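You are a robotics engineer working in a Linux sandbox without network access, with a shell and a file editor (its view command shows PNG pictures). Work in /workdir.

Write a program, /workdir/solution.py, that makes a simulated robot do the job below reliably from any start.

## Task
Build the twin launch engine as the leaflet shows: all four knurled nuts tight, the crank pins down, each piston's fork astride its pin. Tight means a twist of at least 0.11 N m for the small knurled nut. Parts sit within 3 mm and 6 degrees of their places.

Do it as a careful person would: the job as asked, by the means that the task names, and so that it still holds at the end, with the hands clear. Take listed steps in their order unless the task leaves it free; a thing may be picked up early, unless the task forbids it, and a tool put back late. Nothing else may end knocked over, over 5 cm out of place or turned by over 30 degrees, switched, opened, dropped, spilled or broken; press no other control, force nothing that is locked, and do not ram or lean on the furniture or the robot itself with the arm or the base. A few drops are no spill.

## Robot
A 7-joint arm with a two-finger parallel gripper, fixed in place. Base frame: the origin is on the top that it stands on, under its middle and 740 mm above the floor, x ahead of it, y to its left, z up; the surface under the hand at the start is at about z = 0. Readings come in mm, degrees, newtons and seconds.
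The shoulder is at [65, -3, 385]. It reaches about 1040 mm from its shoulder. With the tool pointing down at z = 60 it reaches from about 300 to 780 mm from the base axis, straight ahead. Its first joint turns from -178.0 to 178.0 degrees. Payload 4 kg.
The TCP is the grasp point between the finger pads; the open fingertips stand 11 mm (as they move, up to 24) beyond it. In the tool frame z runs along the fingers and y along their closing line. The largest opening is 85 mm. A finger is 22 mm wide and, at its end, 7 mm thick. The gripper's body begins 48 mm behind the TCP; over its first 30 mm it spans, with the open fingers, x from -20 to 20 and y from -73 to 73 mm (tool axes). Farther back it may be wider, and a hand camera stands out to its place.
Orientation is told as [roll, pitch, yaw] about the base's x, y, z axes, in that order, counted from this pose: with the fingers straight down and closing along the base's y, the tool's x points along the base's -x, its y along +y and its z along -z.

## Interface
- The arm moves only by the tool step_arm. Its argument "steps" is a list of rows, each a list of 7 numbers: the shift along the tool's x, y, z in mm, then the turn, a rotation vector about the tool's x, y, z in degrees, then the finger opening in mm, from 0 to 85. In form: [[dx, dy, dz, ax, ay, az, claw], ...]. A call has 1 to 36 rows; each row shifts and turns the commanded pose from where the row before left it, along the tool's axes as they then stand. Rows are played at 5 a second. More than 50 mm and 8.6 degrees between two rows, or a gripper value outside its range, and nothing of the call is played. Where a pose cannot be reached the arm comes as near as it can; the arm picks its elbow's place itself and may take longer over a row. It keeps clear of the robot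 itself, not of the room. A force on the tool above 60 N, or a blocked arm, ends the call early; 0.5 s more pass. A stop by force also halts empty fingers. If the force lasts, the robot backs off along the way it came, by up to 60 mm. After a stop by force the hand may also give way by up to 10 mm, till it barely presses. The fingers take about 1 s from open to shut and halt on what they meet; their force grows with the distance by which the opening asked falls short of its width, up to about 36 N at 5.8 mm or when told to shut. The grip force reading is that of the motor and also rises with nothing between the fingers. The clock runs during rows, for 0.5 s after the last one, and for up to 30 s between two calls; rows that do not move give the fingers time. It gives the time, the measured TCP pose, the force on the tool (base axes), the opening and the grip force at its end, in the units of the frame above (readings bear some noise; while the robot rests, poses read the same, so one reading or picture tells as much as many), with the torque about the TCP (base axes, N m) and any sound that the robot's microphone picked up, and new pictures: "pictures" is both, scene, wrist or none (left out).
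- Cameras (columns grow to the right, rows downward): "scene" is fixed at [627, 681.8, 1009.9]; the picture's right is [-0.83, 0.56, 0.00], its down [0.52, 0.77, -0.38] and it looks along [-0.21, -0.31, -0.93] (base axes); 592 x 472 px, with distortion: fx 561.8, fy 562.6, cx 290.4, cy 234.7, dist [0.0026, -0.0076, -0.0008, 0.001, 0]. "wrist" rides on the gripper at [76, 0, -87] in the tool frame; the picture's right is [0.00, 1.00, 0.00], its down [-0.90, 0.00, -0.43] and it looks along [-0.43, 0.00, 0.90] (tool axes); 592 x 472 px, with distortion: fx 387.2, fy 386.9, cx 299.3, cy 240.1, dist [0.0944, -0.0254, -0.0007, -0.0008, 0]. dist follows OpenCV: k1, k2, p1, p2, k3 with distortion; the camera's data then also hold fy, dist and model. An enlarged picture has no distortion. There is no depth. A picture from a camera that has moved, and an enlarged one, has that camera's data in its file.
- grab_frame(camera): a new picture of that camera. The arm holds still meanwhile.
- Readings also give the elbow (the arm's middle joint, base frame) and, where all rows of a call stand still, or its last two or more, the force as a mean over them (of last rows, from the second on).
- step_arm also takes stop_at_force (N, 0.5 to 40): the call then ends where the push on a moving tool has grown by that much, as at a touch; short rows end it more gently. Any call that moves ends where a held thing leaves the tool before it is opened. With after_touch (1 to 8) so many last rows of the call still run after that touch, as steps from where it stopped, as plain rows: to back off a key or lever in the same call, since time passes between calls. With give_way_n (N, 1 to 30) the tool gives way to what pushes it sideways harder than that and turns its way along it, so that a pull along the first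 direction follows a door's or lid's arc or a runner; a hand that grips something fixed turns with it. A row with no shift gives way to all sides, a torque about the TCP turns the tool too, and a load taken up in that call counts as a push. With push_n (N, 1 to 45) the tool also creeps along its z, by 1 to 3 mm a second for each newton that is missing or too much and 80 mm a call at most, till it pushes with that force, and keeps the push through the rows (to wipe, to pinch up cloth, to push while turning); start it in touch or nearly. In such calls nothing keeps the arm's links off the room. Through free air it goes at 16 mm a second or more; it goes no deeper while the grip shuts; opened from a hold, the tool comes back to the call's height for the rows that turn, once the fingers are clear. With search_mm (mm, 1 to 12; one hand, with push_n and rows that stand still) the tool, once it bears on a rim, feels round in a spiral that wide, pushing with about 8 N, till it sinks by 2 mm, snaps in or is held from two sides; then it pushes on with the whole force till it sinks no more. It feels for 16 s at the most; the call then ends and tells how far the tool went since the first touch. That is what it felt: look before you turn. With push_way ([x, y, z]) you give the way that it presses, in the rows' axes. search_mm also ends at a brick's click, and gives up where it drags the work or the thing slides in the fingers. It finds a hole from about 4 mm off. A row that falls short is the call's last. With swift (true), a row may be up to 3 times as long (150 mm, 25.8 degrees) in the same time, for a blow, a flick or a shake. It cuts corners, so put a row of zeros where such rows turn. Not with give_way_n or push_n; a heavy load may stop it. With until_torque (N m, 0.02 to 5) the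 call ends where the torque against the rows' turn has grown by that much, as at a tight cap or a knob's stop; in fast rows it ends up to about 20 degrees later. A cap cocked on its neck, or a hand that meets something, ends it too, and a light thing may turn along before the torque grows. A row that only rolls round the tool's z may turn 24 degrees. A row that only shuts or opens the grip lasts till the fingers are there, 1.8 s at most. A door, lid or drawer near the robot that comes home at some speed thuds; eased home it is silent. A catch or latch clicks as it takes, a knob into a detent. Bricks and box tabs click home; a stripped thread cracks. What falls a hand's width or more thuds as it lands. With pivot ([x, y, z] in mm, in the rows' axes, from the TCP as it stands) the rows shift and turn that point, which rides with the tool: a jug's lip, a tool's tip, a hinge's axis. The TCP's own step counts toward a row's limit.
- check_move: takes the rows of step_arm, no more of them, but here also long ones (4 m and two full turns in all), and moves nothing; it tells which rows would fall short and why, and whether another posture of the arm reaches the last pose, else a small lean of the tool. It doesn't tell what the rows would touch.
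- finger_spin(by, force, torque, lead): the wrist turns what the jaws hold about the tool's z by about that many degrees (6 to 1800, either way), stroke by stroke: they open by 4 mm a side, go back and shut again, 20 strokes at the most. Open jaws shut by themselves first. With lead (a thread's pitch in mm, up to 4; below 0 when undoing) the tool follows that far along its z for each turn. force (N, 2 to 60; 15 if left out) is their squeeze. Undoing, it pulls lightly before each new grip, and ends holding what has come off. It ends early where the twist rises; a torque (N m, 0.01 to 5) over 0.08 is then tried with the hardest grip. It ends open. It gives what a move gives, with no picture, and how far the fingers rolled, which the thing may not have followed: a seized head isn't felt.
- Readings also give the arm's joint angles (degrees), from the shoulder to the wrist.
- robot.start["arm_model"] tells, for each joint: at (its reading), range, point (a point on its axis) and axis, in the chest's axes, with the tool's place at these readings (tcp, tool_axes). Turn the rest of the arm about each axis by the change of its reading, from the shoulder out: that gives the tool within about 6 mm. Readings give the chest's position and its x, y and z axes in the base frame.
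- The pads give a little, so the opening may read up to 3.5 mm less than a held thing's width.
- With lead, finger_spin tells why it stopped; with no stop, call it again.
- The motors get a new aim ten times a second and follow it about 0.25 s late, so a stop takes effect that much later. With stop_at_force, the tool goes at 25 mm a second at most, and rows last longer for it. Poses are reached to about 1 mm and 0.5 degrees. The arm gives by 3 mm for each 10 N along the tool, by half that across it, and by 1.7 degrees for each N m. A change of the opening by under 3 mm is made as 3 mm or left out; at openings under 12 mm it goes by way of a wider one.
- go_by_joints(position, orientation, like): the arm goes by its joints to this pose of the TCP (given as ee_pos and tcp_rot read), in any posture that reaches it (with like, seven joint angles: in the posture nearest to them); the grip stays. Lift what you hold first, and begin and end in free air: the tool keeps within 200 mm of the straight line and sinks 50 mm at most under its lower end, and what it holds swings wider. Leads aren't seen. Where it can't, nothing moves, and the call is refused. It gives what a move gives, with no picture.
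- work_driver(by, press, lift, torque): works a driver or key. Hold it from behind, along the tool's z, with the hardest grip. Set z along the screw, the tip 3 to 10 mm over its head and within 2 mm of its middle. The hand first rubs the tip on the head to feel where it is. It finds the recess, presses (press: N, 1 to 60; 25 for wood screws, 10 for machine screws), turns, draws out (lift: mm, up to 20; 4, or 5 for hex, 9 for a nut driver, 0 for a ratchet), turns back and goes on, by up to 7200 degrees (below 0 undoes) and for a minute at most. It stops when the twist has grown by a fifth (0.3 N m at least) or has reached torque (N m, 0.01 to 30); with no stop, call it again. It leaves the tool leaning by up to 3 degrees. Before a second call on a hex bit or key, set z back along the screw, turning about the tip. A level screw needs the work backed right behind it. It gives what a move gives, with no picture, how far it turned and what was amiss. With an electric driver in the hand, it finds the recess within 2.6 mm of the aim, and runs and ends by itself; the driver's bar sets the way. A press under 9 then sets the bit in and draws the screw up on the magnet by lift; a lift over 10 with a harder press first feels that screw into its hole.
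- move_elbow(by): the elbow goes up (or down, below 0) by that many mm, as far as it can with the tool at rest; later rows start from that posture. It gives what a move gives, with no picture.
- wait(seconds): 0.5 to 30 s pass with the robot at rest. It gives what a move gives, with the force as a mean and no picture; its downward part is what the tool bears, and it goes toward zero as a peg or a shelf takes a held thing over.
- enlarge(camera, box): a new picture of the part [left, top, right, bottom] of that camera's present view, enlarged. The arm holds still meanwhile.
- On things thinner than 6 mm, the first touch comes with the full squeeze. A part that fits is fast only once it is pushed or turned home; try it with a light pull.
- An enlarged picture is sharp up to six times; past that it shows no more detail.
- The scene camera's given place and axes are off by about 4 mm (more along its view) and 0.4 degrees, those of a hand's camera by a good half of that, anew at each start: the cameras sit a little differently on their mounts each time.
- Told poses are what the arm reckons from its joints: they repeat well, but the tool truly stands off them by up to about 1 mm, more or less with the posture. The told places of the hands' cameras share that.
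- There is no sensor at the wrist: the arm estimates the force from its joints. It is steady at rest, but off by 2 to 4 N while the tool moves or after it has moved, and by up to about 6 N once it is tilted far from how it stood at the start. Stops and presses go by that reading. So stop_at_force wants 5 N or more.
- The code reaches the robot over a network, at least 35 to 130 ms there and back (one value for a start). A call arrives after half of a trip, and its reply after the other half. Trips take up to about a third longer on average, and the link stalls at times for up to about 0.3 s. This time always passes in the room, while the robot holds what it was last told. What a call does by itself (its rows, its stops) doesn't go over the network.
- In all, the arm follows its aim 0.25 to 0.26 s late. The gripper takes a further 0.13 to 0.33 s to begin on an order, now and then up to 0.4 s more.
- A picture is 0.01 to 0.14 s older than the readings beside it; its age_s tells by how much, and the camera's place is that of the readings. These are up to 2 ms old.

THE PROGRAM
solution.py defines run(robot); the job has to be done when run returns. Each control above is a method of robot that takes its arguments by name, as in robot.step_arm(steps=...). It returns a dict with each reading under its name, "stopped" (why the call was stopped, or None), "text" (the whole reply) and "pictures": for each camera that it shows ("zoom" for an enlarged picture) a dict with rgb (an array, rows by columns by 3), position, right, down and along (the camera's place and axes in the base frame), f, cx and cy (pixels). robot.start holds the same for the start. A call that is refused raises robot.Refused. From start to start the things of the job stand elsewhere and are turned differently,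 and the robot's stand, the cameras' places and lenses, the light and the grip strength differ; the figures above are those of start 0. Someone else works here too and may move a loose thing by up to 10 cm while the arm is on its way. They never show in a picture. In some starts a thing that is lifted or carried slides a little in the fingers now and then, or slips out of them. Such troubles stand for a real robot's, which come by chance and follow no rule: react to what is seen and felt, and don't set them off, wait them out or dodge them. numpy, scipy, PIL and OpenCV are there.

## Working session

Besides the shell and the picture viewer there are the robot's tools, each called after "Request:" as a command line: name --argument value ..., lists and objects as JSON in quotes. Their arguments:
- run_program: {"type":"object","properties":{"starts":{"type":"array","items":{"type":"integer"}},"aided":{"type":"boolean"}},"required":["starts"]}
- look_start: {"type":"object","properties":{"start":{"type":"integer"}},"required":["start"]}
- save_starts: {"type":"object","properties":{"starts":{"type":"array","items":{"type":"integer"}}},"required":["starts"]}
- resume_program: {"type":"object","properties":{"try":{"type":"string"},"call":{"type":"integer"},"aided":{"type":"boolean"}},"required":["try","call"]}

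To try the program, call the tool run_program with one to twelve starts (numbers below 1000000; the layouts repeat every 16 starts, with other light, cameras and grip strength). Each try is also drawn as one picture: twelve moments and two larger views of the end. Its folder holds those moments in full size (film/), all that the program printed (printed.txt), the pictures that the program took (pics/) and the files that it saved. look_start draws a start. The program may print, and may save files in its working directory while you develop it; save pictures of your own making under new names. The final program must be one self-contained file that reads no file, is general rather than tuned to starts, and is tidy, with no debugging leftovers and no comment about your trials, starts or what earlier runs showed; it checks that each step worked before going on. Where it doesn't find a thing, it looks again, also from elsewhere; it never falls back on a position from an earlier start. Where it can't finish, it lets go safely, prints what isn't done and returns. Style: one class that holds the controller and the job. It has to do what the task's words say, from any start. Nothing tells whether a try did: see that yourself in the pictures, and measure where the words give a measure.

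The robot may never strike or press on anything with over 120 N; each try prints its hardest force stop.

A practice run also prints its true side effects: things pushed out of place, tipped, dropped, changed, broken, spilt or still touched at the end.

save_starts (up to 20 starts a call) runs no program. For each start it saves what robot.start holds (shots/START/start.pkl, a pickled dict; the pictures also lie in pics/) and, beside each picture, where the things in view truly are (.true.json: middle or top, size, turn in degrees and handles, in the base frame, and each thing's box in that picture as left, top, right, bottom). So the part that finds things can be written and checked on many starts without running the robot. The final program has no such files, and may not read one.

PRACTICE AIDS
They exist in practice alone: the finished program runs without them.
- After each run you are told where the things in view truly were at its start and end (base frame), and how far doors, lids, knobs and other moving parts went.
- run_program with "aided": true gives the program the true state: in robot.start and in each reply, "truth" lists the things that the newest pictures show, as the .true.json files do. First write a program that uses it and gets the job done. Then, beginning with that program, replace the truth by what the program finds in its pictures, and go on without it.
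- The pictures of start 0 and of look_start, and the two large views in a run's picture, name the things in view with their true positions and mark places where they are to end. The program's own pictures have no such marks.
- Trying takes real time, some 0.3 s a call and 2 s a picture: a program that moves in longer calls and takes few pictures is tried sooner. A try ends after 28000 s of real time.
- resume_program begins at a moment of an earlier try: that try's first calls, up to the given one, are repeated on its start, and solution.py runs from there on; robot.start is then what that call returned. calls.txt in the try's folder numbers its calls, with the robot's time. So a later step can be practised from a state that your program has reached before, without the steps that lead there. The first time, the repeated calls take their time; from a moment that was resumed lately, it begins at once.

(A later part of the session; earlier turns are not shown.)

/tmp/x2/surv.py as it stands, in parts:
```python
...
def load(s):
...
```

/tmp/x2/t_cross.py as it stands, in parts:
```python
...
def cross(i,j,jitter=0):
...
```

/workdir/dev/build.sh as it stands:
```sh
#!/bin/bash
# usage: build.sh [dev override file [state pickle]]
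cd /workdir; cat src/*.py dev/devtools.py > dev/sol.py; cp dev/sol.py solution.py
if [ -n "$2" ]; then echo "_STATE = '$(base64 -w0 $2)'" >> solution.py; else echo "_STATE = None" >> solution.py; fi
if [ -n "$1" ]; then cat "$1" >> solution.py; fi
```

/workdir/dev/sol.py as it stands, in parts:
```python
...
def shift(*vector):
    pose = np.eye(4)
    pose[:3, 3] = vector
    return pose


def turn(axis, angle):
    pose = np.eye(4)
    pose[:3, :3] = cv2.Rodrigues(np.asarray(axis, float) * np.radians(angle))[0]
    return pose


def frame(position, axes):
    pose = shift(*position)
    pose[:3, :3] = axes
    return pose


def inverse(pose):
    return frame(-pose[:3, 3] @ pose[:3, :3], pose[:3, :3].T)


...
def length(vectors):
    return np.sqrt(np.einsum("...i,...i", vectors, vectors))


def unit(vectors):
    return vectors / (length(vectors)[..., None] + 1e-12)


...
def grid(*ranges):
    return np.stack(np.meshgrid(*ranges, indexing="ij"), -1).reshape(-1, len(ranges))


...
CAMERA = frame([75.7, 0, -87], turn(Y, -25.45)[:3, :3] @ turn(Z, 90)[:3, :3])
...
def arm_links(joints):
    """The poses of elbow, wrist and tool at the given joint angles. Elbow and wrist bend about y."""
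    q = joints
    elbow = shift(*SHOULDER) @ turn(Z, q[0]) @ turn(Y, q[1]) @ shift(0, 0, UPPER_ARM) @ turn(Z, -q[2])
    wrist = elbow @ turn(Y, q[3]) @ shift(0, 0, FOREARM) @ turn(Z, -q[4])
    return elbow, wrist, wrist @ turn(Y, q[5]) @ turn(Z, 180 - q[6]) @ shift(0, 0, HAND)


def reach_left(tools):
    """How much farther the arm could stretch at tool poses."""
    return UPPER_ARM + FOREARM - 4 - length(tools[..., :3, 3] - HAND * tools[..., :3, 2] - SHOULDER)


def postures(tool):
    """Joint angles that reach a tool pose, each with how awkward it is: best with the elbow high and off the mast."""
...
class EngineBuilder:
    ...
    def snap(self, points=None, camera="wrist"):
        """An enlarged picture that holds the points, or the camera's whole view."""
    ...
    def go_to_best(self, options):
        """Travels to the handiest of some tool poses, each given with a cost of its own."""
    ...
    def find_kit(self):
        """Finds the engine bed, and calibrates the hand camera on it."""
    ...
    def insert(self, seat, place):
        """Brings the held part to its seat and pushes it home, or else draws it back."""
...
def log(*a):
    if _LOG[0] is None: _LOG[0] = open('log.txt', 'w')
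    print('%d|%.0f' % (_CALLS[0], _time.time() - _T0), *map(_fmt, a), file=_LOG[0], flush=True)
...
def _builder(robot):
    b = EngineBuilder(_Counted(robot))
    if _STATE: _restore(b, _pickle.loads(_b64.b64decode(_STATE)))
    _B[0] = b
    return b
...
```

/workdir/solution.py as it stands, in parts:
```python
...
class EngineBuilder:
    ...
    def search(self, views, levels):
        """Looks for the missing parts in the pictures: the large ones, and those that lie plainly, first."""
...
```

View /workdir/runs/062_start135/pics/756_scene.png

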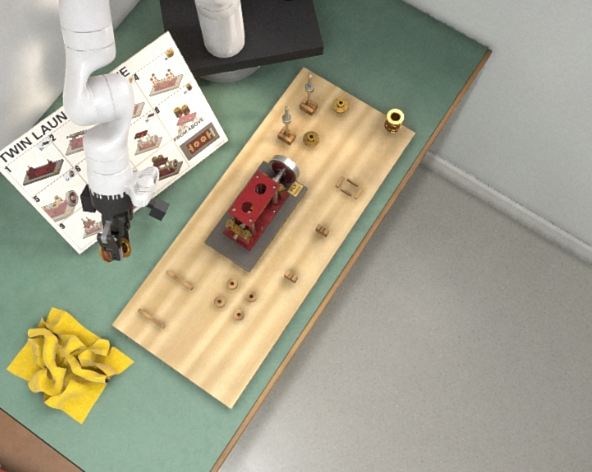

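```bash
cd /workdir; grep -H -E "leant|brushed|touched" runs/*/log.txt | cut -c1-260 | head -40; echo; for f in runs/*/log.txt; do m=$(grep -o "hardest press of base, trunk or arm so far: [0-9]* N" $f | tail -1); [ -n "$m" ] && echo $f $m; done; grep -l "arm met" runs/*/printed.txt; sed -n '256,318p' solution.py
```

```text
runs/034_start22/log.txt:836|1273    ! go_by_joints the wrist leant on something, up to 29 N | stops so far: 1 | stopped: the arm was blocked; the commanded pose is now the measured one
runs/034_start22/log.txt:837|1274    ! step_arm the wrist leant on something, up to 8 N | stops so far: 1
runs/034_start22/log.txt:838|1275    ! go_by_joints the wrist leant on something, up to 6 N | stops so far: 1
runs/034_start22/log.txt:846|1286    ! go_by_joints the forearm leant on something, up to 46 N | stops so far: 2 | stopped: the arm was blocked (forearm on something outside); the commanded pose is now the measured one
runs/034_start22/log.txt:847|1286    ! step_arm the forearm leant on something, up to 11 N | stops so far: 2
runs/034_start22/log.txt:856|1299    ! go_by_joints the forearm leant on something, up to 60 N | hardest press of base, trunk or arm so far: 57 N | stops so far: 3 | stopped: the arm was blocked (forearm on something outside); the commanded pose is now the mea
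runs/034_start22/log.txt:857|1299    ! step_arm the forearm leant on something, up to 15 N | hardest press of base, trunk or arm so far: 57 N | stops so far: 3
runs/034_start22/log.txt:858|1301    ! go_by_joints the forearm leant on something, up to 11 N | hardest press of base, trunk or arm so far: 57 N | stops so far: 3
runs/034_start22/log.txt:865|1313    ! go_by_joints the forearm leant on something, up to 58 N | hardest press of base, trunk or arm so far: 57 N | stops so far: 4 | stopped: the arm was blocked (forearm on something outside); the commanded pose is now the mea
runs/034_start22/log.txt:866|1314    ! step_arm the forearm leant on something, up to 9 N | hardest press of base, trunk or arm so far: 57 N | stops so far: 4
runs/034_start22/log.txt:867|1315    ! go_by_joints the forearm leant on something, up to 7 N | hardest press of base, trunk or arm so far: 57 N | stops so far: 4
runs/034_start22/log.txt:875|1326    ! go_by_joints the wrist leant on something, up to 27 N | hardest press of base, trunk or arm so far: 57 N | stops so far: 5 | stopped: the arm was blocked; the commanded pose is now the measured one
runs/034_start22/log.txt:876|1326    ! step_arm the forearm leant on something, up to 17 N | hardest press of base, trunk or arm so far: 57 N | stops so far: 5
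runs/034_start22/log.txt:877|1328    ! go_by_joints the forearm leant on something, up to 15 N | hardest press of base, trunk or arm so far: 57 N | stops so far: 5
runs/034_start22/log.txt:887|1341    ! step_arm the forearm leant on something, up to 5 N | hardest press of base, trunk or arm so far: 57 N | stops so far: 5
runs/034_start22/log.txt:892|1345    ! step_arm the wrist leant on something, up to 14 N | hardest press of base, trunk or arm so far: 57 N | stops so far: 6, the hardest at 60 N | stopped in row 5: the force on the tool passed its limit at 60 N (the readings 
runs/034_start22/log.txt:893|1346    ! step_arm the wrist leant on something, up to 49 N | hardest press of base, trunk or arm so far: 57 N | stops so far: 7, the hardest at 60 N | stopped in row 3: the arm was blocked (hand on something outside); the commande
runs/034_start22/log.txt:894|1347    ! step_arm the wrist leant on something, up to 44 N | hardest press of base, trunk or arm so far: 57 N | stops so far: 8, the hardest at 60 N | stopped in row 3: the arm was blocked; the commanded pose is now the measured o
runs/034_start22/log.txt:895|1348    ! step_arm the wrist leant on something, up to 38 N | hardest press of base, trunk or arm so far: 57 N | stops so far: 9, the hardest at 60 N | stopped in row 2: the arm was blocked (hand on something outside); the commande
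runs/034_start22/log.txt:896|1350    ! step_arm the wrist leant on something, up to 23 N | hardest press of base, trunk or arm so far: 57 N | stops so far: 10, the hardest at 60 N | stopped in row 2: the force on the tool passed its limit at 60 N (the readings
runs/034_start22/log.txt:897|1353    ! step_arm the wrist leant on something, up to 7 N | hardest press of base, trunk or arm so far: 57 N | stops so far: 10, the hardest at 60 N | stopped in row 26: the force on the tool changed by as much as was asked; the c
runs/034_start22/log.txt:900|1356    ! step_arm the forearm leant on something, up to 32 N | hardest press of base, trunk or arm so far: 57 N | stops so far: 11, the hardest at 60 N | stopped in row 5: the arm was blocked; the commanded pose is now the measure
runs/039_start52/log.txt:183|383    ! step_arm the forearm leant on something, up to 54 N | hardest press of base, trunk or arm so far: 43 N | stops so far: 1 | stopped in row 7: the arm was blocked (forearm on something outside); the commanded pose is now the
runs/039_start52/log.txt:184|432    ! step_arm the forearm leant on something, up to 13 N | hardest press of base, trunk or arm so far: 43 N | stops so far: 1
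runs/039_start52/log.txt:192|438    ! step_arm the forearm leant on something, up to 61 N | hardest press of base, trunk or arm so far: 53 N | stops so far: 2 | stopped in row 4: the arm was blocked; the commanded pose is now the measured one
runs/039_start52/log.txt:193|440    ! step_arm the forearm leant on something, up to 15 N | hardest press of base, trunk or arm so far: 53 N | stops so far: 2
runs/039_start52/log.txt:194|443    ! step_arm the forearm leant on something, up to 7 N | hardest press of base, trunk or arm so far: 53 N | stops so far: 2
runs/039_start60/log.txt:482|876    ! wait the forearm leant on something, up to 4 N
runs/045_start60/log.txt:476|3    ! step_arm the upper arm leant on something, up to 57 N | hardest press of base, trunk or arm so far: 56 N | stops so far: 1 | stopped in row 1: the arm was blocked (upper arm on something outside); the commanded pose is now t
runs/045_start60/log.txt:477|4    ! step_arm the upper arm leant on something, up to 49 N | hardest press of base, trunk or arm so far: 56 N | stops so far: 2 | stopped in row 3: the arm was blocked; the commanded pose is now the measured one
runs/045_start60/log.txt:478|4    ! step_arm the upper arm leant on something, up to 32 N | hardest press of base, trunk or arm so far: 56 N | stops so far: 3 | stopped in row 3: the arm was blocked; the commanded pose is now the measured one
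runs/056_start97/log.txt:880|1143    ! wait the forearm leant on something, up to 5 N
runs/056_start97/log.txt:883|1144    ! step_arm the forearm leant on something, up to 5 N

runs/034_start22/log.txt hardest press of base, trunk or arm so far: 57 N
runs/039_start52/log.txt hardest press of base, trunk or arm so far: 53 N
runs/045_start60/log.txt hardest press of base, trunk or arm so far: 56 N
runs/061_start135/printed.txt
        [box("grey", 114.8, 59.8, (12, 26)), box("red", 77, 35.7, (26, 36)),
         box("label", (82.3, 108), (-51, -27), (25.9, 26.05))]
        + [box("red", (54.1 * a, 69.9 * a), 29.9, (36, SHAFT_HEIGHT)) for a in BOTH]
        + [rod("hole", 5.2, 54 * a, 70 * a, (0, SHAFT_HEIGHT), axis=0) for a in BOTH]
        + [rod("steel", 2.5, SHAFT_HEIGHT, 88.7, at, bevel=1.2) for at in STUDS]
        + [rod("red", 7.87, 36, SOCKET_TOP, at) for at in SOCKETS]
        + [rod("hole", 3.7, 36, SOCKET_TOP, at, bevel=-1.15) for at in SOCKETS]
        + [rod("steel", 2.3, 36, 39, (22 * a, 30 * b)) for a in BOTH for b in BOTH], 1.5),
    "board": make_shape([box("wood", 370, (-190, 120), (0, BOARD_TOP))], 2.0),
    "rests": make_shape(
        [rod("block", 11.7, 12, 21.3, at) for at in PILLAR_STANDS]
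        + [rod("hole", 3.8, 12, 21.3, at) for at in PILLAR_STANDS]
        + [box("block", 12.7, 17.3, (12, 32.2), shift(*at, 0)) for at in PISTON_HOLDERS]
        + [box("hole", 3.8, 9.4, (12, 32.2), shift(*at, 0)) for at in PISTON_HOLDERS]
        + [box("block", (56 * a, 68 * a), 14, (12, 34), shift(*CRANK_REST, 0)) for a in BOTH]
        + [rod("hole", 5.2, 56 * a + CRANK_REST[0], 68 * a + CRANK_REST[0], (CRANK_REST[1], 34), axis=0)
           for a in BOTH]
        + [box("block", (46.3 * a, 53.5 * a), 34, (12, 19), shift(*PLATFORM_REST, 0)) for a in BOTH]
        + [box("block", 13.2, (22.5 * a, 30.2 * a), (12, 18), shift(*WHEEL_REST, 0)) for a in BOTH]
        + [box("block", (11.7 * a, 15.7 * a), 14, (12, 23), shift(*WHEEL_REST, 0)) for a in BOTH], 2.0),
    "leaflet": make_shape([box("paper", 213, (0, 300), (-5, 0), LEAFLET_SLOPE)], 6.0),
    "sill": make_shape([box("paper", (615, WALLS[0]), (-800, 90), (405, 455))], 20.0),
    "stand": make_shape([box("dark", (-90, 122), (-130, 215), (65, 102)), rod("grey", 110, 0, 65),
                         rod("dark", 33, 100, 1000, (-45, 165)), rod("paper", 55, 100, 440, (60, 0))], 20.0),
    "crank": make_shape(
        [rod("brass", 9.9, -8, 8, axis=0), rod("steel", 5, -14, 14, axis=0),
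         rod("steel", 5, -80.3, -34, axis=0, bevel=1), rod("steel", 5, 34, 105.5, axis=0, bevel=1),
         rod("steel", 8, 72.2, 79.8, axis=0)]
        + [rod("steel", 8, 47 * a, 51.5 * a, axis=0) for a in BOTH]
        + [rod("steel", 4, 18 * a, 30 * a, (0, -9), axis=0) for a in BOTH]
        + [rod("steel", radius, low * a, (low + 5.8) * a, (0, drop), axis=0) for a in BOTH
           for low in (13.1, 29.1) for radius, drop in ((9.8, 0), (8, -9))]),
    "keep": make_shape(
        [box("brass", 7.85, (12 * a, 28.85 * a), 5.85) for a in BOTH]
        + [box("brass", 7.85, 12, 5.85), box("hole", 7.85, 5.35, (-5.85, -0.7)), rod("brass", 2.9, 5.85, 9)]
        + [rod("hole", 2.95, -5.85, 5.85, (0, 21 * a)) for a in BOTH]),
    "nut": make_shape([rod("brass", 8.43, -4, 6), rod("brass", 5.8, -6, -3), rod("hole", 2.82, -6, 6)], 0.7),
    "wheel": make_shape(
        [rod("steel", 35.9, -8.1, 8.1, bevel=0.8), rod("red", 26.9, -8.15, 8.15), rod("steel", 11, -11, 11),
         rod("hole", 5.2, -11, 11, bevel=-1.1)], 1.3),
    "pillar": make_shape([rod("steel", 6, -39.5, 39.5), rod("steel", 3.55, -47.5, 47.5, bevel=1.15)]),
    "platform": make_shape(
        [box("red", 54, 28, 5)] + [rod("hole", 12.2, -5, 5, (24 * a, 0)) for a in BOTH]
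        + [rod("hole", 3.85, -5, 5, at) for at in SOCKETS], 1.3),
    "cylinder": make_shape(
        [rod("brass", 12, 0, 10, bevel=1.5), rod("stave", 18, 11, 47), rod("hole", 10.2, 0, 51, bevel=-1.5)]
        + [rod("brass", 18.8, low, low + 4) for low in (7, 47)]
        + [rod("brass", 18.25, low, low + 2.5) for low in (17, 38.5)], 1.3),
    "piston": make_shape(
        [box("brass", 3.25, 8.6, (0, 19)), box("hole", 3.25, 4.3, (0, 13)), rod("steel", 3.5, 19, 88),
         rod("steel", 9.95, 88, 103.5, bevel=0.6), rod("steel", 4, 100, 149, bevel=1.1)]
        + [rod("dark", 10, low, low + 1.2) for low in (93.5, 98.5)]),
    "head": make_shape(
        [rod("brass", 10, 0, 8, bevel=1.2), rod("brass", 19, 6, 11, bevel=0.6),
         rod("brass", 9, 9, 21, bevel=0.6), rod("hole", 4.5, 0, 21)]),
}


# ---------------------------------------------------------------- the robot

SHOULDER = np.array([60.0, 0.0, 385.0])
UPPER_ARM, FOREARM, HAND = 421.0, 314.5, 309.5
FINGERS_DOWN = turn(Y, 180)
```

```bash
cd /workdir; sed -n '1,40p' runs/045_start60/log.txt | cut -c1-260; cat runs/045_start60/printed.txt | head; echo; cat dev/ex_wall.py; ls runs | grep -E "^04[3-9]|^05[01]"; cat runs/062_start135/pics/756_scene.json
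```

```text
476|3    ! step_arm the upper arm leant on something, up to 57 N | hardest press of base, trunk or arm so far: 56 N | stops so far: 1 | stopped in row 1: the arm was blocked (upper arm on something outside); the commanded pose is now the measured one
477|4    ! step_arm the upper arm leant on something, up to 49 N | hardest press of base, trunk or arm so far: 56 N | stops so far: 2 | stopped in row 3: the arm was blocked; the commanded pose is now the measured one
478|4    ! step_arm the upper arm leant on something, up to 32 N | hardest press of base, trunk or arm so far: 56 N | stops so far: 3 | stopped in row 3: the arm was blocked; the commanded pose is now the measured one
479|5    ! step_arm hardest press of base, trunk or arm so far: 56 N | stops so far: 3
480|6    ! go_by_joints hardest press of base, trunk or arm so far: 56 N | stops so far: 3
481|6    ! wait hardest press of base, trunk or arm so far: 56 N | stops so far: 3
483|9    ! go_by_joints hardest press of base, trunk or arm so far: 56 N | stops so far: 3
484|9    ! wait hardest press of base, trunk or arm so far: 56 N | stops so far: 3
486|11    ! go_by_joints hardest press of base, trunk or arm so far: 56 N | stops so far: 3
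487|11    ! wait hardest press of base, trunk or arm so far: 56 N | stops so far: 3
488|15   engine 0.34 [0.77 -0.09 0.00] [0.00 -0.00 0.01]
488|15 True [0.77 -0.09 0.00]
489|16    ! step_arm hardest press of base, trunk or arm so far: 56 N | stops so far: 3
490|18    ! go_by_joints hardest press of base, trunk or arm so far: 56 N | stops so far: 3
491|18    ! wait hardest press of base, trunk or arm so far: 56 N | stops so far: 3
493|21    ! go_by_joints hardest press of base, trunk or arm so far: 56 N | stops so far: 3
494|21    ! wait hardest press of base, trunk or arm so far: 56 N | stops so far: 3
496|25    ! go_by_joints hardest press of base, trunk or arm so far: 56 N | stops so far: 3
497|25    ! wait hardest press of base, trunk or arm so far: 56 N | stops so far: 3
498|29   engine 0.37 [-0.26 -0.39 0.00] [-0.00 -0.00 0.02]
498|29 True [-0.26 -0.39 0.00]
499|30    ! step_arm hardest press of base, trunk or arm so far: 56 N | stops so far: 3
500|31    ! go_by_joints hardest press of base, trunk or arm so far: 56 N | stops so far: 3
501|31    ! wait hardest press of base, trunk or arm so far: 56 N | stops so far: 3
503|34    ! go_by_joints hardest press of base, trunk or arm so far: 56 N | stops so far: 3
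504|35    ! wait hardest press of base, trunk or arm so far: 56 N | stops so far: 3
506|37    ! go_by_joints hardest press of base, trunk or arm so far: 56 N | stops so far: 3
507|37    ! wait hardest press of base, trunk or arm so far: 56 N | stops so far: 3
508|41   engine 0.39 [-0.05 -0.37 0.00] [0.01 -0.01 -0.02]
508|41 True [-0.05 -0.37 0.00]



def run(robot):
    b = _builder(robot)
    b.move(b.raised(b.aim, 400))
    b.find_kit()
    n = 0
    for eye, target in (((-100, -80, 420), (-150, 555, 420)), ((-250, -60, 400), (-200, 555, 450)), ((50, -100, 450), (-150, 555, 500)), ((-100, -50, 380), (-700, 300, 400)), ((0, -80, 420), (400, 555, 600))):
        eye, target = carry(b.kit, eye), carry(b.kit, target)
        along = unit(target - eye); opts = []
        right = unit(np.cross(along, Z))
        for roll, d, yaw, pitch in itertools.product(range(0, 360, 30), grid([0, -60, 60], [0, -60, 60], [0, 60]), (0, -15, 15), (0, -15)):
            cam = shift(*d) @ frame(eye, np.array([right, np.cross(along, right), along]).T) @ turn(Y, yaw) @ turn(X, pitch) @ turn(Z, roll)
            opts.append((min(roll, 360 - roll) / 300 + length(d) / 200 + abs(yaw) / 40 + abs(pitch) / 40, cam @ inverse(CAMERA)))
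        opts = [o for o in opts if reach_left(o[1]) > 0]
        ok = b.go_to_best(opts)
        v = b.snap(); log(ok, within(b.kit, v.pose[:3, 3]), b.joints.round())
        _pickle.dump((vars(v)['rgb'], v.pose, v.f, v.centre, b.kit), open('wall%d.pkl' % n, 'wb')); n += 1
043_start58
044_start58
045_start60
046_start60
047_start66
047_start67
047_start68
047_start69
047_start70
047_start74
047_start75
047_start76
048_start69
049_start75
050_start75
051_start67
{"position": [902.4, -17.9, 1366.5], "right": [0.1942, 0.981, 0.0], "down": [0.9419, -0.1864, -0.2794], "along": [-0.2741, 0.0543, -0.9602], "f": 642.6, "cx": 290.4, "cy": 234.7, "fy": 643.6, "dist": [0.0026, -0.0076, -0.0008, 0.001, 0], "model": "radial", "age_s": 0.082}
```

```bash
cd /workdir; tail -n 22 runs/045_start60/solution.py | cut -c1-220; echo; tail -n 22 runs/046_start60/solution.py | cut -c1-220 | tail -16; head -8 runs/046_start60/log.txt | cut -c1-200; grep -l "wall%d" runs/*/solution.py; ls runs/*/wall*.pkl
```

```text
def _builder(robot):
    b = EngineBuilder(_Counted(robot))
    if _STATE: _restore(b, _pickle.loads(_b64.b64decode(_STATE)))
    return b
_STATE = 'gASVIx4AAAAAAAB9lCiMBmpvaW50c5SMFm51bXB5Ll9jb3JlLm11bHRpYXJyYXmUjAxfcmVjb25zdHJ1Y3SUk5SMBW51bXB5lIwHbmRhcnJheZSTlEsAhZRDAWKUh5RSlChLAUsHhZRoBYwFZHR5cGWUk5SMAmY4lImIh5RSlChLA4wBPJROTk5K/////0r/////SwB0lGKJQziamZ


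def run(robot):
    b = _builder(robot)
    b.aim = b.tool; b.move(shift(0, 0, 60) @ b.aim); b.set_claw(85)
    for d, a in (((60, -40, 0), 10), ((-70, 60, 0), -20), ((3, 2, 0), 1)):
        old = b.bed.pose; new = shift(*d) @ old @ turn(Z, a)
        for t in b.things:
            if t.seat: t.pose = new @ inverse(old) @ t.pose
        b.bed.pose = new
        b.move(b.raised(b.aim, 400))
        ok = b.persist(2, b.find_engine)
        log(ok, within(old, b.bed.pose[:3, 3]))
        new = old; old = b.bed.pose
        for t in b.things:
            if t.seat: t.pose = new @ inverse(old) @ t.pose
        b.bed.pose = new

def run(robot):
    b = _builder(robot)
    b.move(b.raised(b.aim, 400))
    b.find_kit()
    n = 0
    for eye, target in (((-100, -80, 420), (-150, 555, 420)), ((-250, -60, 400), (-200, 555, 450)), ((50, -100, 450), (-150, 555, 500)), ((-100, -50, 380), (-700, 300, 400)), ((0, -80, 420), (400, 555, 600))):
        eye, target = carry(b.kit, eye), carry(b.kit, target)
        along = unit(target - eye); opts = []
        right = unit(np.cross(along, Z))
        for roll, d, yaw, pitch in itertools.product(range(0, 360, 30), grid([0, -60, 60], [0, -60, 60], [0, 60]), (0, -15, 15), (0, -15)):
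            cam = shift(*d) @ frame(eye, np.array([right, np.cross(along, right), along]).T) @ turn(Y, yaw) @ turn(X, pitch) @ turn(Z, roll)
            opts.append((min(roll, 360 - roll) / 300 + length(d) / 200 + abs(yaw) / 40 + abs(pitch) / 40, cam @ inverse(CAMERA)))
        opts = [o for o in opts if reach_left(o[1]) > 0]
        ok = b.go_to_best(opts)
        v = b.snap(); log(ok, within(b.kit, v.pose[:3, 3]), b.joints.round())
        _pickle.dump((vars(v)['rgb'], v.pose, v.f, v.centre, b.kit), open('wall%d.pkl' % n, 'wb')); n += 1
21|20 kit 0.41 [456.4 -3.97 -0.09] [0.62 -0.01 -4.38] [-0.26 0.11 0.01]
24|24 True [-100.9 -83.7 420.4] [29.0 48.0 28.0 66.0 37.0 108.0 28.0]
26|25 True [-251.8 -63.6 400.6] [15.00 62.0 23.0 51.0 52.0 110.0 5.00]
28|27 True [51.9 -103.6 450.3] [59.0 47.0 28.0 98.0 49.0 106.0 -46.0]
29|29    ! refused go_by_joints it found no way there; nothing moved
29|29   ref 4 [-8.00 15.00 2.00 85.0 -1.00 75.0 7.00] [15.00 58.0 -0.00 126.0 -69.0 -106.0 59.0]
30|30    ! refused go_by_joints it found no way there; nothing moved
30|30   ref 3 [4.00 36.0 2.00 106.0 -32.0 -14.00 30.0] [15.00 58.0 -0.00 126.0 -69.0 -106.0 59.0]
runs/040_start52/solution.py
runs/046_start60/solution.py
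runs/040_start52/wall0.pkl
runs/040_start52/wall1.pkl
runs/040_start52/wall2.pkl
runs/046_start60/wall0.pkl
runs/046_start60/wall1.pkl
runs/046_start60/wall2.pkl
runs/046_start60/wall3.pkl
runs/046_start60/wall4.pkl
```

```bash
cd /workdir; python - <<'E'
import re,base64,pickle,numpy as np
s=open('runs/045_start60/solution.py').read()
st=pickle.loads(base64.b64decode(re.search(r"_STATE = '(.*)'",s).group(1)))
np.set_printoptions(precision=1,suppress=True)
print(st.get('joints'),st['aim'][:3,3],st['kit'][:3,3],st['done'])
E
sed -n '1277,1336p' solution.py
```

```text
[-16.6  59.6   0.1  78.1   5.1  56.7  13.1] [ 530.8 -162.9   65.7] [456.3  -4.   -0.1] 6
    def spot_kit(self, view):
        """The kit's rough pose if this picture shows it."""
        whole = make_shape(SHAPES["bed"].solids[:5] + SHAPES["board"].solids + SHAPES["rests"].solids, 3.0)
        offsets = grid(*[np.arange(-48, 49, 4)] * 2, [0])
        found = []
        for middle in red_patches(view, 40)[:3]:
            poses = [shift(*middle[:2], 0) @ turn(Z, yaw) for yaw in range(0, 360, 2)]
            for pose in best_of(sweep([view], whole, poses, offsets, 4, 250), poses, offsets, 3):
                found.append(fit([view], whole, pose, prior=leeway((20, 20, 1), (0.02, 0.02, 5)), reaches=(8, 5, 3)))
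        best = max(found, key=lambda result: result.score, default=None)
        return best.pose if best and best.score > 0.33 else None

    def find_kit(self):
        """Finds the engine bed, and calibrates the hand camera on it."""
        self.rise(400)
        scene = self.snap(camera="scene")
        pose = self.spot_kit(scene)
        for heading in (15, 50, -20, 80, -50):
            place = turn(Z, heading)
            if pose is None and self.look_from(carry(place, [420, 0, 560]), carry(place, [520, 0, 0])):
                pose = self.spot_kit(self.snap())
        if pose is None:
            raise InterruptedError("the engine bed was not found")
        self.place_kit(pose, [scene])
        bed, views, target = SHAPES["bed"], [], carry(pose, 50 * Z)
        for yaw, height in zip(np.arange(0, 360, 60), (225, 340) * 3):
            if self.look_from(target + carry(turn(Z, yaw), [-0.4 * height, 0, height]), target, [yaw]):
                views.append(self.snap_thing(self.bed))
        level = leeway((10, 10, 0.01), (0.01, 0.01, 2))
        rough = max((fit(views, bed, shift(x, y, -pose[2, 3]) @ pose, prior=level, reaches=(6, 5))
                     for x, y in grid([-7, 0, 7], [-7, 0, 7])), key=lambda result: result.score)
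        found = fit(views, bed, rough.pose, (), leeway((4, 4, 0.3), (0.005, 0.005, 1.2)), (5, 4, 3, 2, 1, 0.4), True)
        if found.score < 0.3:
            raise InterruptedError("the engine bed could not be measured")
        self.mount = found.mount
        self.place_kit(found.pose, [scene, self.snap(camera="scene")])

    def place_kit(self, pose, views):
        """Enters the kit, with its tall parts in their holders till they have been looked for."""
        self.kit = pose
        self.things[1:] = [self.new_thing(kind, pose) for kind in ("bed", "board", "rests", "sill")]
        self.bed = self.things[1]
        self.things.append(self.new_thing("leaflet", find_leaflet(views, pose)))
        self.things += [self.new_thing(kind, pose @ shift(*at)) for kind, at in STOWED]

    # ------------------------------------------------------------ finding the parts

    def overview(self):
        """Pictures that show every place of the work area from at least two sides."""
        views, stations = [], np.arange(-380, 381, 190)
        for side, stations in ((70, stations), (-130, stations[::-1])):
            for station in stations:
                target = carry(self.kit, [station, -10, 0])
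                wanted = carry(self.kit, [station, side, 450])
                inward = unit((SHOULDER - wanted) * (1, 1, 0))
                if any(self.look_from(wanted + drawn * inward, target) for drawn in (0, 50, -50, 100, 160)):
                    views += [self.snap(carry(self.kit, grid([station - 115, station + 115], across, [0, 40])))
                              for across in ([-240, 0], [-10, 230])]
        return views
```

```bash
cd /workdir; python - <<'E'
import pickle,numpy as np,cv2
ims=[]
for n in range(5):
    rgb,pose,f,c,kit=pickle.load(open(f'runs/046_start60/wall{n}.pkl','rb')); ims.append(cv2.resize(rgb,(592,472)))
ims.append(0*ims[0])
cv2.imwrite('/tmp/w.png',np.vstack([np.hstack(ims[:3]),np.hstack(ims[3:])])[...,::-1])
E
```

```text
(no output)
```

View /tmp/w.png

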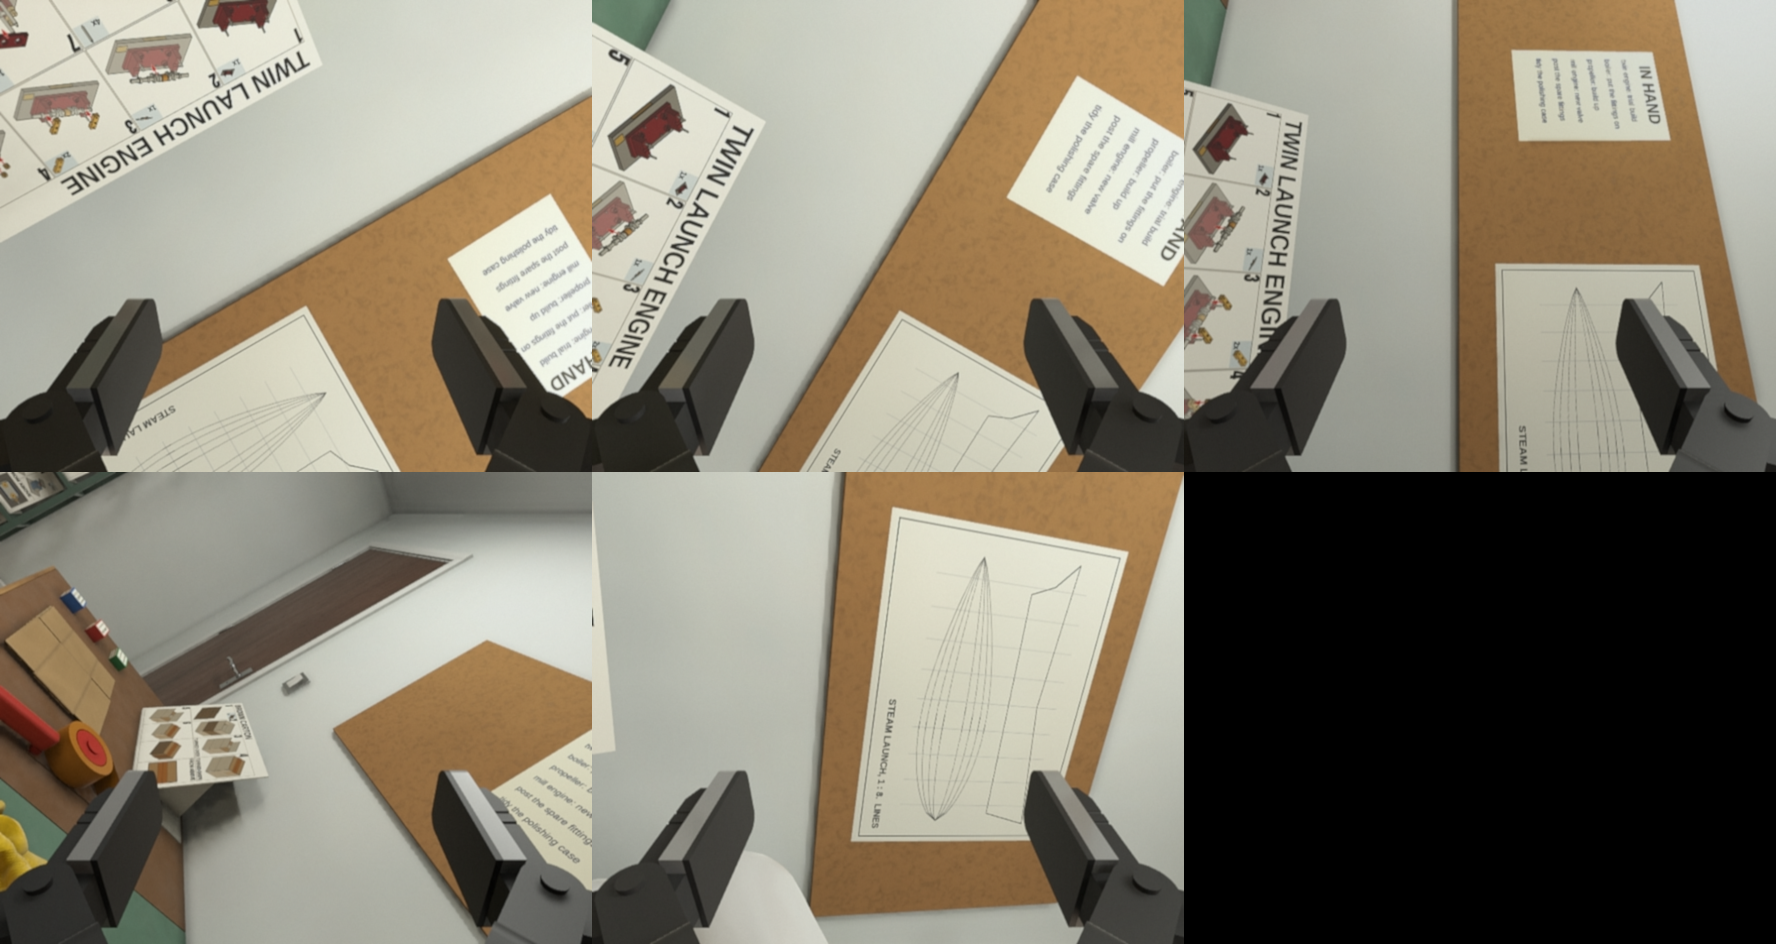

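```bash
cd /workdir; cat > dev/ex_up.py <<'E'


def run(robot):
    b = _builder(robot)
    b.find_kit()
    n = 0
    for eye, target in (((600, 150, 520), (200, -170, 760)), ((680, -120, 480), (200, -170, 760)), ((450, 250, 500), (250, -250, 800)), ((600, 100, 500), (100, -100, 450))):
        eye, target = np.array(eye, float), np.array(target, float)
        along = unit(target - eye); opts = []
        right = unit(np.cross(along, Z))
        for roll, d, yaw, pitch in itertools.product(range(0, 360, 30), grid([0, -60, 60], [0, -60, 60], [0, 60, 120]), (0, -18, 18), (0, -18, 18)):
            cam = shift(*d) @ frame(eye, np.array([right, np.cross(along, right), along]).T) @ turn(Y, yaw) @ turn(X, pitch) @ turn(Z, roll)
            opts.append((min(roll, 360 - roll) / 300 + length(d) / 200 + abs(yaw) / 40 + abs(pitch) / 40, cam @ inverse(CAMERA)))
        opts = [o for o in opts if reach_left(o[1]) > 0 and postures(o[1])]
        ok = b.go_to_best(opts)
        v = b.snap(); log(ok, len(opts), v.pose[:3, 3], v.pose[:3, 2], b.joints.round())
        _pickle.dump((vars(v)['rgb'], v.pose, v.f, v.centre, b.kit), open('wall%d.pkl' % n, 'wb')); n += 1
E
python - <<'E'
import sys; sys.path.insert(0,'dev')
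from sol import *
for eye, target in (((600, 150, 520), (200, -170, 760)), ((680, -120, 480), (200, -170, 760)), ((450, 250, 500), (250, -250, 800)), ((600, 100, 500), (100, -100, 450)),((300,250,450),(200,-170,760)),((400,100,400),(200,-170,760)),((350,350,600),(200,-170,760))):
    eye, target = np.array(eye, float), np.array(target, float)
    along = unit(target - eye); right = unit(np.cross(along, Z)); n=0
    for roll,yaw,pitch in itertools.product(range(0,360,30),(0,-18,18),(0,-18,18)):
        cam = frame(eye, np.array([right, np.cross(along, right), along]).T) @ turn(Y, yaw) @ turn(X, pitch) @ turn(Z, roll)
        n+=bool(postures(cam@inverse(CAMERA)))
    print(eye,n)
q=np.array([-48.2, 32.1, -20.2, 116.3, 49.9, 5.4, 55.4])
for p in arm_links(q): print(p[:3,3].round())
E
```

```text
[600. 150. 520.] 3
[ 680. -120.  480.] 0
[450. 250. 500.] 14
[600. 100. 500.] 0
[300. 250. 450.] 19
[400. 100. 400.] 22
[350. 350. 600.] 6
[ 209. -167.  742.]
[ 382. -214.  483.]
[ 527. -269.  215.]
```

View /workdir/runs/045_start60/film.png

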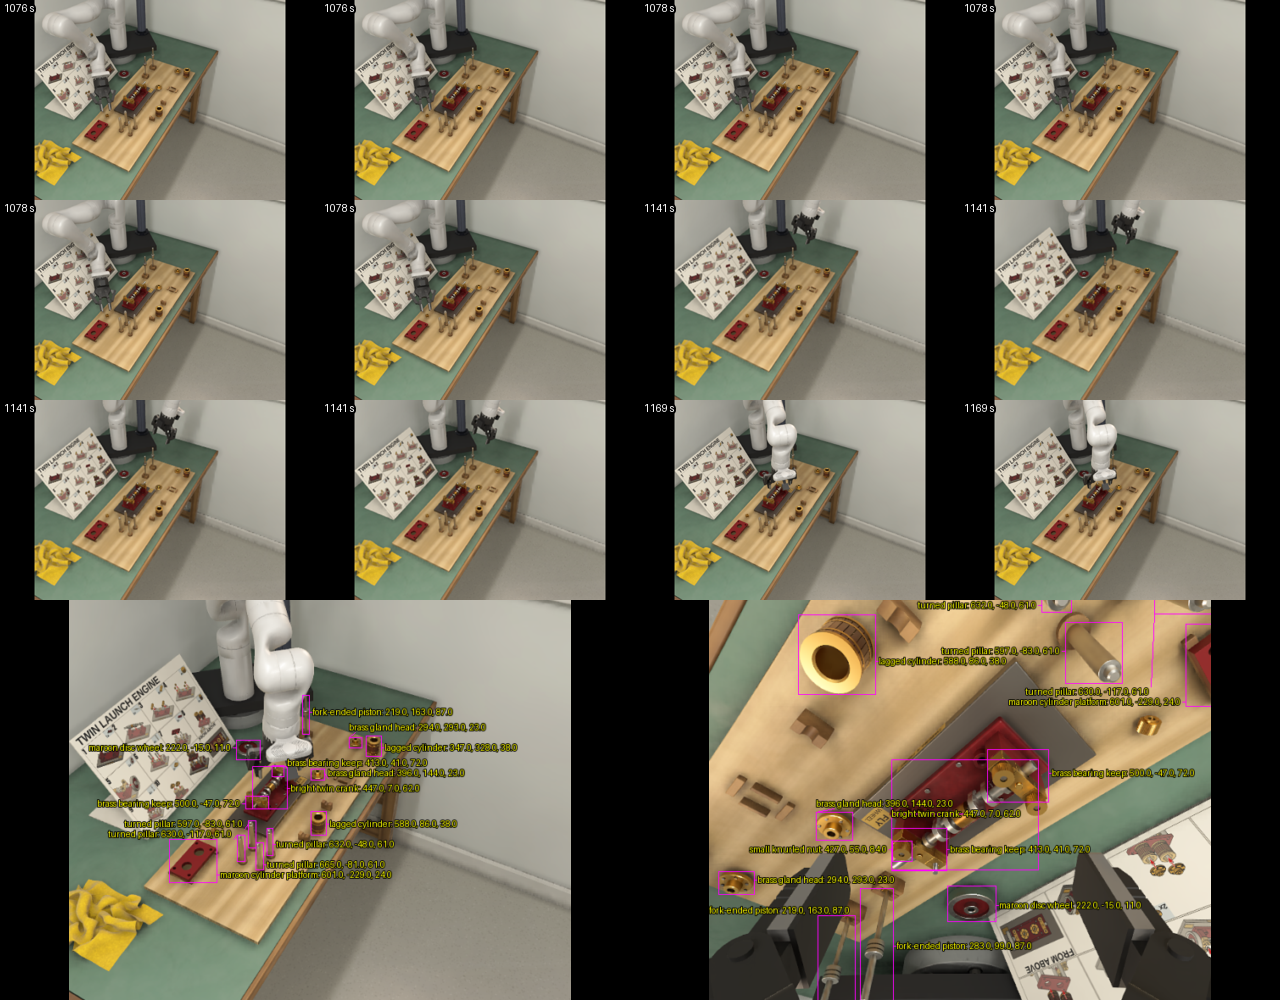

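```bash
cd /workdir; sed -i 's/for eye, target in (((600.*/for eye, target in (((450, 250, 500), (250, -250, 800)), ((300, 250, 450), (200, -170, 760)), ((400, 100, 400), (200, -170, 800)), ((350, 350, 600), (200, -170, 760))):/' dev/ex_up.py; dev/build.sh dev/ex_up.py; tail -15 solution.py | cut -c1-150 | head -8
```

```text
def run(robot):
    b = _builder(robot)
    b.find_kit()
    n = 0
    for eye, target in (((450, 250, 500), (250, -250, 800)), ((300, 250, 450), (200, -170, 760)), ((400, 100, 400), (200, -170, 800)), ((350, 350, 600
        eye, target = np.array(eye, float), np.array(target, float)
        along = unit(target - eye); opts = []
        right = unit(np.cross(along, Z))
```

Request:
resume_program --try "061_start135" --call 1

```text
start 135: the program crashed; ended at 2 s after 1 calls; force stops 0; side effects: none; picture: runs/063_start135/film.png
truly, at the start (base frame, mm): bright twin crank middle [554.0, 96.0, 30.0], turned 135.0 degrees; brass bearing keep middle [763.0, -196.0, 18.0], turned 38.0 degrees; brass bearing keep middle [716.0, -123.0, 18.0], turned 172.0 degrees; maroon disc wheel middle [381.0, 217.0, 48.0], turned 57.0 degrees; turned pillar middle [665.0, -81.0, 61.0], turned 135.0 degrees; turned pillar middle [630.0, -116.0, 61.0], turned 135.0 degrees; turned pillar middle [632.0, -48.0, 61.0], turned 135.0 degrees; turned pillar middle [597.0, -83.0, 61.0], turned 135.0 degrees; maroon cylinder platform middle [601.0, -229.0, 24.0], turned 135.0 degrees; lagged cylinder middle [236.0, 76.0, 38.0], turned -148.0 degrees; fork-ended piston middle [283.0, 99.0, 87.0], turned 135.0 degrees; brass gland head middle [300.0, 152.0, 23.0], turned -21.0 degrees; lagged cylinder middle [303.0, 343.0, 38.0],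 turned -94.0 degrees; fork-ended piston middle [219.0, 163.0, 87.0], turned 135.0 degrees; brass gland head middle [230.0, 236.0, 23.0], turned 80.0 degrees; small knurled nut middle [739.0, -65.0, 18.0], turned 159.0 degrees
truly, at the end (base frame, mm): bright twin crank middle [554.0, 96.0, 30.0], turned 135.0 degrees; brass bearing keep middle [763.0, -196.0, 18.0], turned 38.0 degrees; brass bearing keep middle [716.0, -123.0, 18.0], turned 172.0 degrees; maroon disc wheel middle [381.0, 217.0, 48.0], turned 57.0 degrees; turned pillar middle [665.0, -81.0, 61.0], turned 135.0 degrees; turned pillar middle [630.0, -116.0, 61.0], turned 135.0 degrees; turned pillar middle [632.0, -48.0, 61.0], turned 135.0 degrees; turned pillar middle [597.0, -83.0, 61.0], turned 135.0 degrees; maroon cylinder platform middle [601.0, -229.0, 24.0], turned 135.0 degrees; lagged cylinder middle [236.0, 76.0, 38.0], turned -148.0 degrees; brass gland head middle [300.0, 152.0, 23.0], turned -21.0 degrees; lagged cylinder middle [303.0, 343.0, 38.0], turned -94.0 degrees; fork-ended piston middle [219.0, 163.0, 87.0], turned 135.0 degrees; brass gland head middle [230.0, 236.0, 23.0], turned 80.0 degrees; small knurled nut middle [739.0, -65.0, 18.0], turned 159.0 degrees; small knurled nut middle [758.0, -21.0, 6.0], turned 180.0 degrees
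Traceback (most recent call last):
  File "solution.py", line 2143, in run
    b.find_kit()
    ~~~~~~~~~~^^
  File "solution.py", line 1295, in find_kit
    scene = self.snap(camera="scene")
  File "solution.py", line 1219, in snap
    lens = self.robot.start["pictures"][camera]
           ~~~~~~~~~~~~~~~~~~~~~~~~~~~~^^^^^^^^
KeyError: 'scene'
```

```bash
cd /workdir; cp bak/final_061.py solution.py; cat runs/063_start135/log.txt | cut -c1-200; python - <<'E'
import pickle,numpy as np,cv2
ims=[]
for n in range(4):
    rgb,pose,f,c,kit=pickle.load(open(f'runs/063_start135/wall{n}.pkl','rb')); im=rgb.copy()
    p=(np.array([203,-169,743])-pose[:3,3])@pose[:3,:3]; u=p[:2]/p[2]*f+c
    cv2.circle(im,tuple(int(x) for x in u),int(50*f/p[2]) if np.isscalar(f) else 20,(255,0,255),1); ims.append(cv2.resize(im,(592,472)))
cv2.imwrite('/tmp/w.png',np.vstack([np.hstack(ims[:2]),np.hstack(ims[2:])])[...,::-1])
E
```

```text
cat: runs/063_start135/log.txt: No such file or directory
Traceback (most recent call last):
  File "<stdin>", line 4, in <module>
FileNotFoundError: [Errno 2] No such file or directory: 'runs/063_start135/wall0.pkl'
```

View /tmp/w.png

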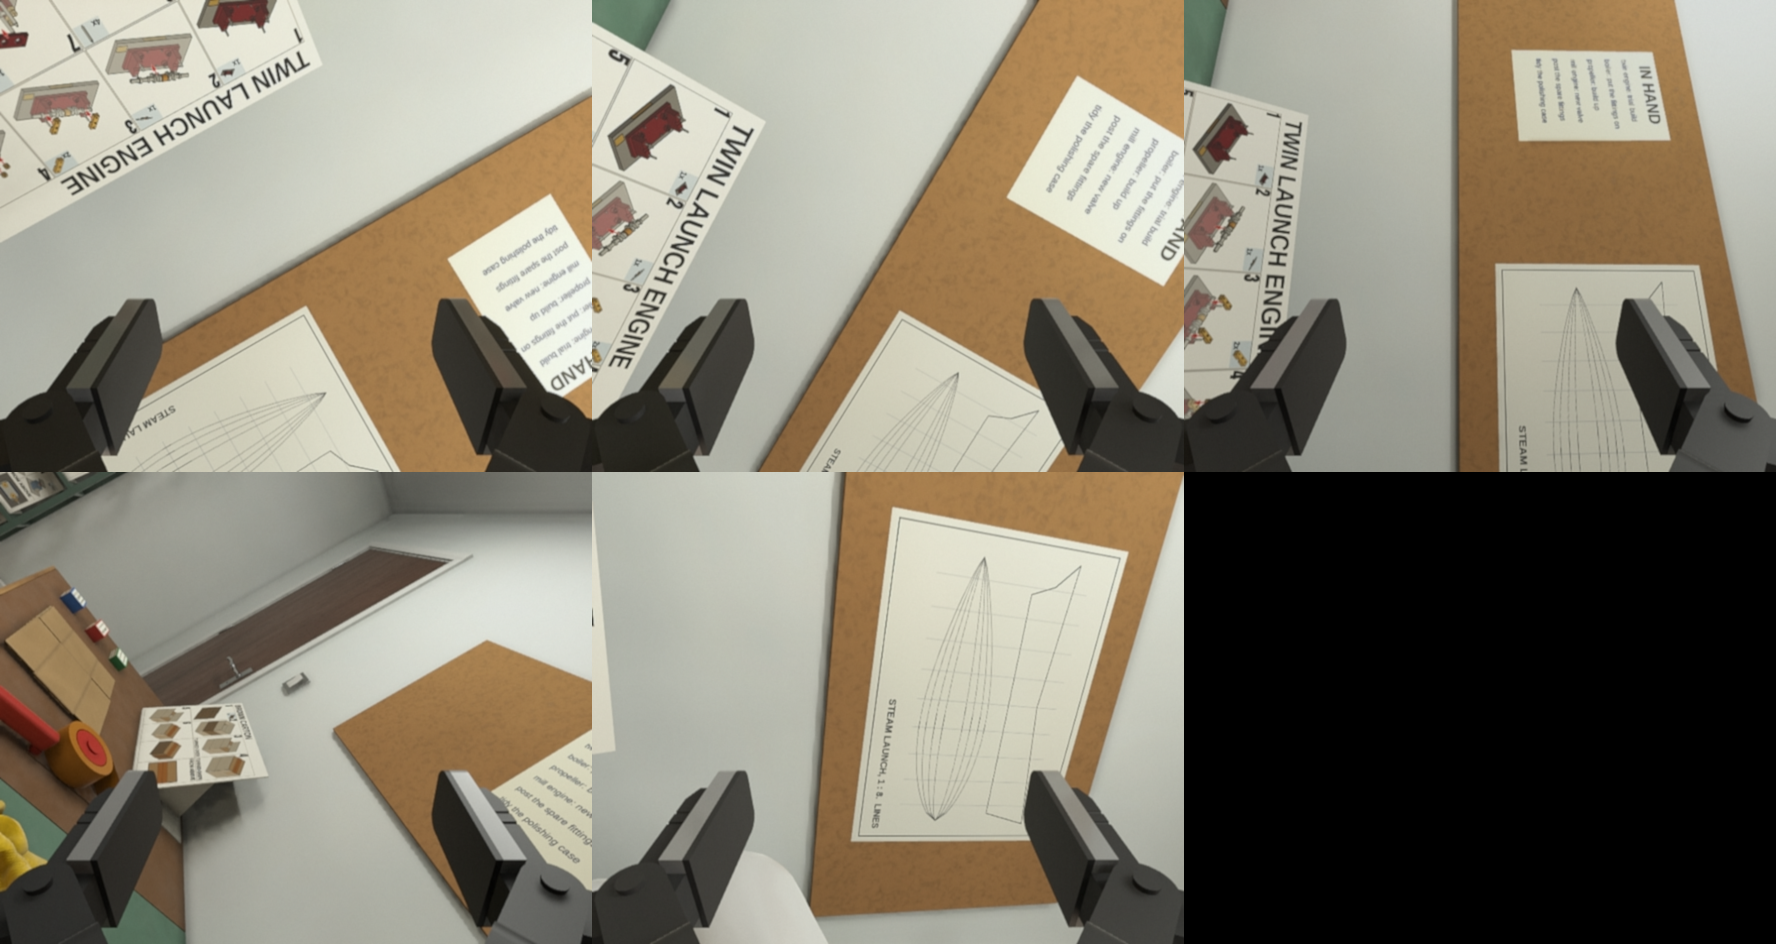

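```bash
cd /workdir; sed -i "s/^    b.find_kit()/    b.robot.start['pictures'] = {c: robot.grab_frame(camera=c)['pictures'][c] for c in ('wrist', 'scene')}\n    b.find_kit()/" dev/ex_up.py; dev/build.sh dev/ex_up.py; rm /tmp/w.png
```

```text
(no output)
```

Request:
resume_program --try "061_start135" --call 1

```text
start 135: the program ran to its end; ended at 101 s after 46 calls; force stops 0; side effects: none; picture: runs/064_start135/film.png
truly, at the start (base frame, mm): bright twin crank middle [554.0, 96.0, 30.0], turned 135.0 degrees; brass bearing keep middle [763.0, -196.0, 18.0], turned 38.0 degrees; brass bearing keep middle [716.0, -123.0, 18.0], turned 172.0 degrees; maroon disc wheel middle [381.0, 217.0, 48.0], turned 57.0 degrees; turned pillar middle [665.0, -81.0, 61.0], turned 135.0 degrees; turned pillar middle [630.0, -116.0, 61.0], turned 135.0 degrees; turned pillar middle [632.0, -48.0, 61.0], turned 135.0 degrees; turned pillar middle [597.0, -83.0, 61.0], turned 135.0 degrees; maroon cylinder platform middle [601.0, -229.0, 24.0], turned 135.0 degrees; lagged cylinder middle [236.0, 76.0, 38.0], turned -148.0 degrees; fork-ended piston middle [283.0, 99.0, 87.0], turned 135.0 degrees; brass gland head middle [300.0, 152.0, 23.0], turned -21.0 degrees; lagged cylinder middle [303.0, 343.0, 38.0], turned -94.0 degrees; fork-ended piston middle [219.0, 163.0, 87.0], turned 135.0 degrees; brass gland head middle [230.0, 236.0, 23.0], turned 80.0 degrees; small knurled nut middle [739.0, -65.0, 18.0], turned 159.0 degrees
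truly, at the end (base frame, mm): bright twin crank middle [554.0, 96.0, 30.0], turned 135.0 degrees; brass bearing keep middle [763.0, -196.0, 18.0], turned 38.0 degrees; brass bearing keep middle [716.0, -123.0, 18.0], turned 172.0 degrees; maroon disc wheel middle [381.0, 217.0, 48.0], turned 57.0 degrees; turned pillar middle [665.0, -81.0, 61.0], turned 135.0 degrees; turned pillar middle [630.0, -116.0, 61.0], turned 135.0 degrees; turned pillar middle [632.0, -48.0, 61.0], turned 135.0 degrees; turned pillar middle [597.0, -83.0, 61.0], turned 135.0 degrees; maroon cylinder platform middle [601.0, -229.0, 24.0], turned 135.0 degrees; lagged cylinder middle [236.0, 76.0, 38.0], turned -148.0 degrees; fork-ended piston middle [283.0, 99.0, 87.0], turned 135.0 degrees; brass gland head middle [300.0, 152.0, 23.0], turned -21.0 degrees; lagged cylinder middle [303.0, 343.0, 38.0], turned -94.0 degrees; fork-ended piston middle [219.0, 163.0, 87.0], turned 135.0 degrees; brass gland head middle [230.0, 236.0, 23.0], turned 80.0 degrees; small knurled nut middle [739.0, -65.0, 18.0], turned 159.0 degrees
```

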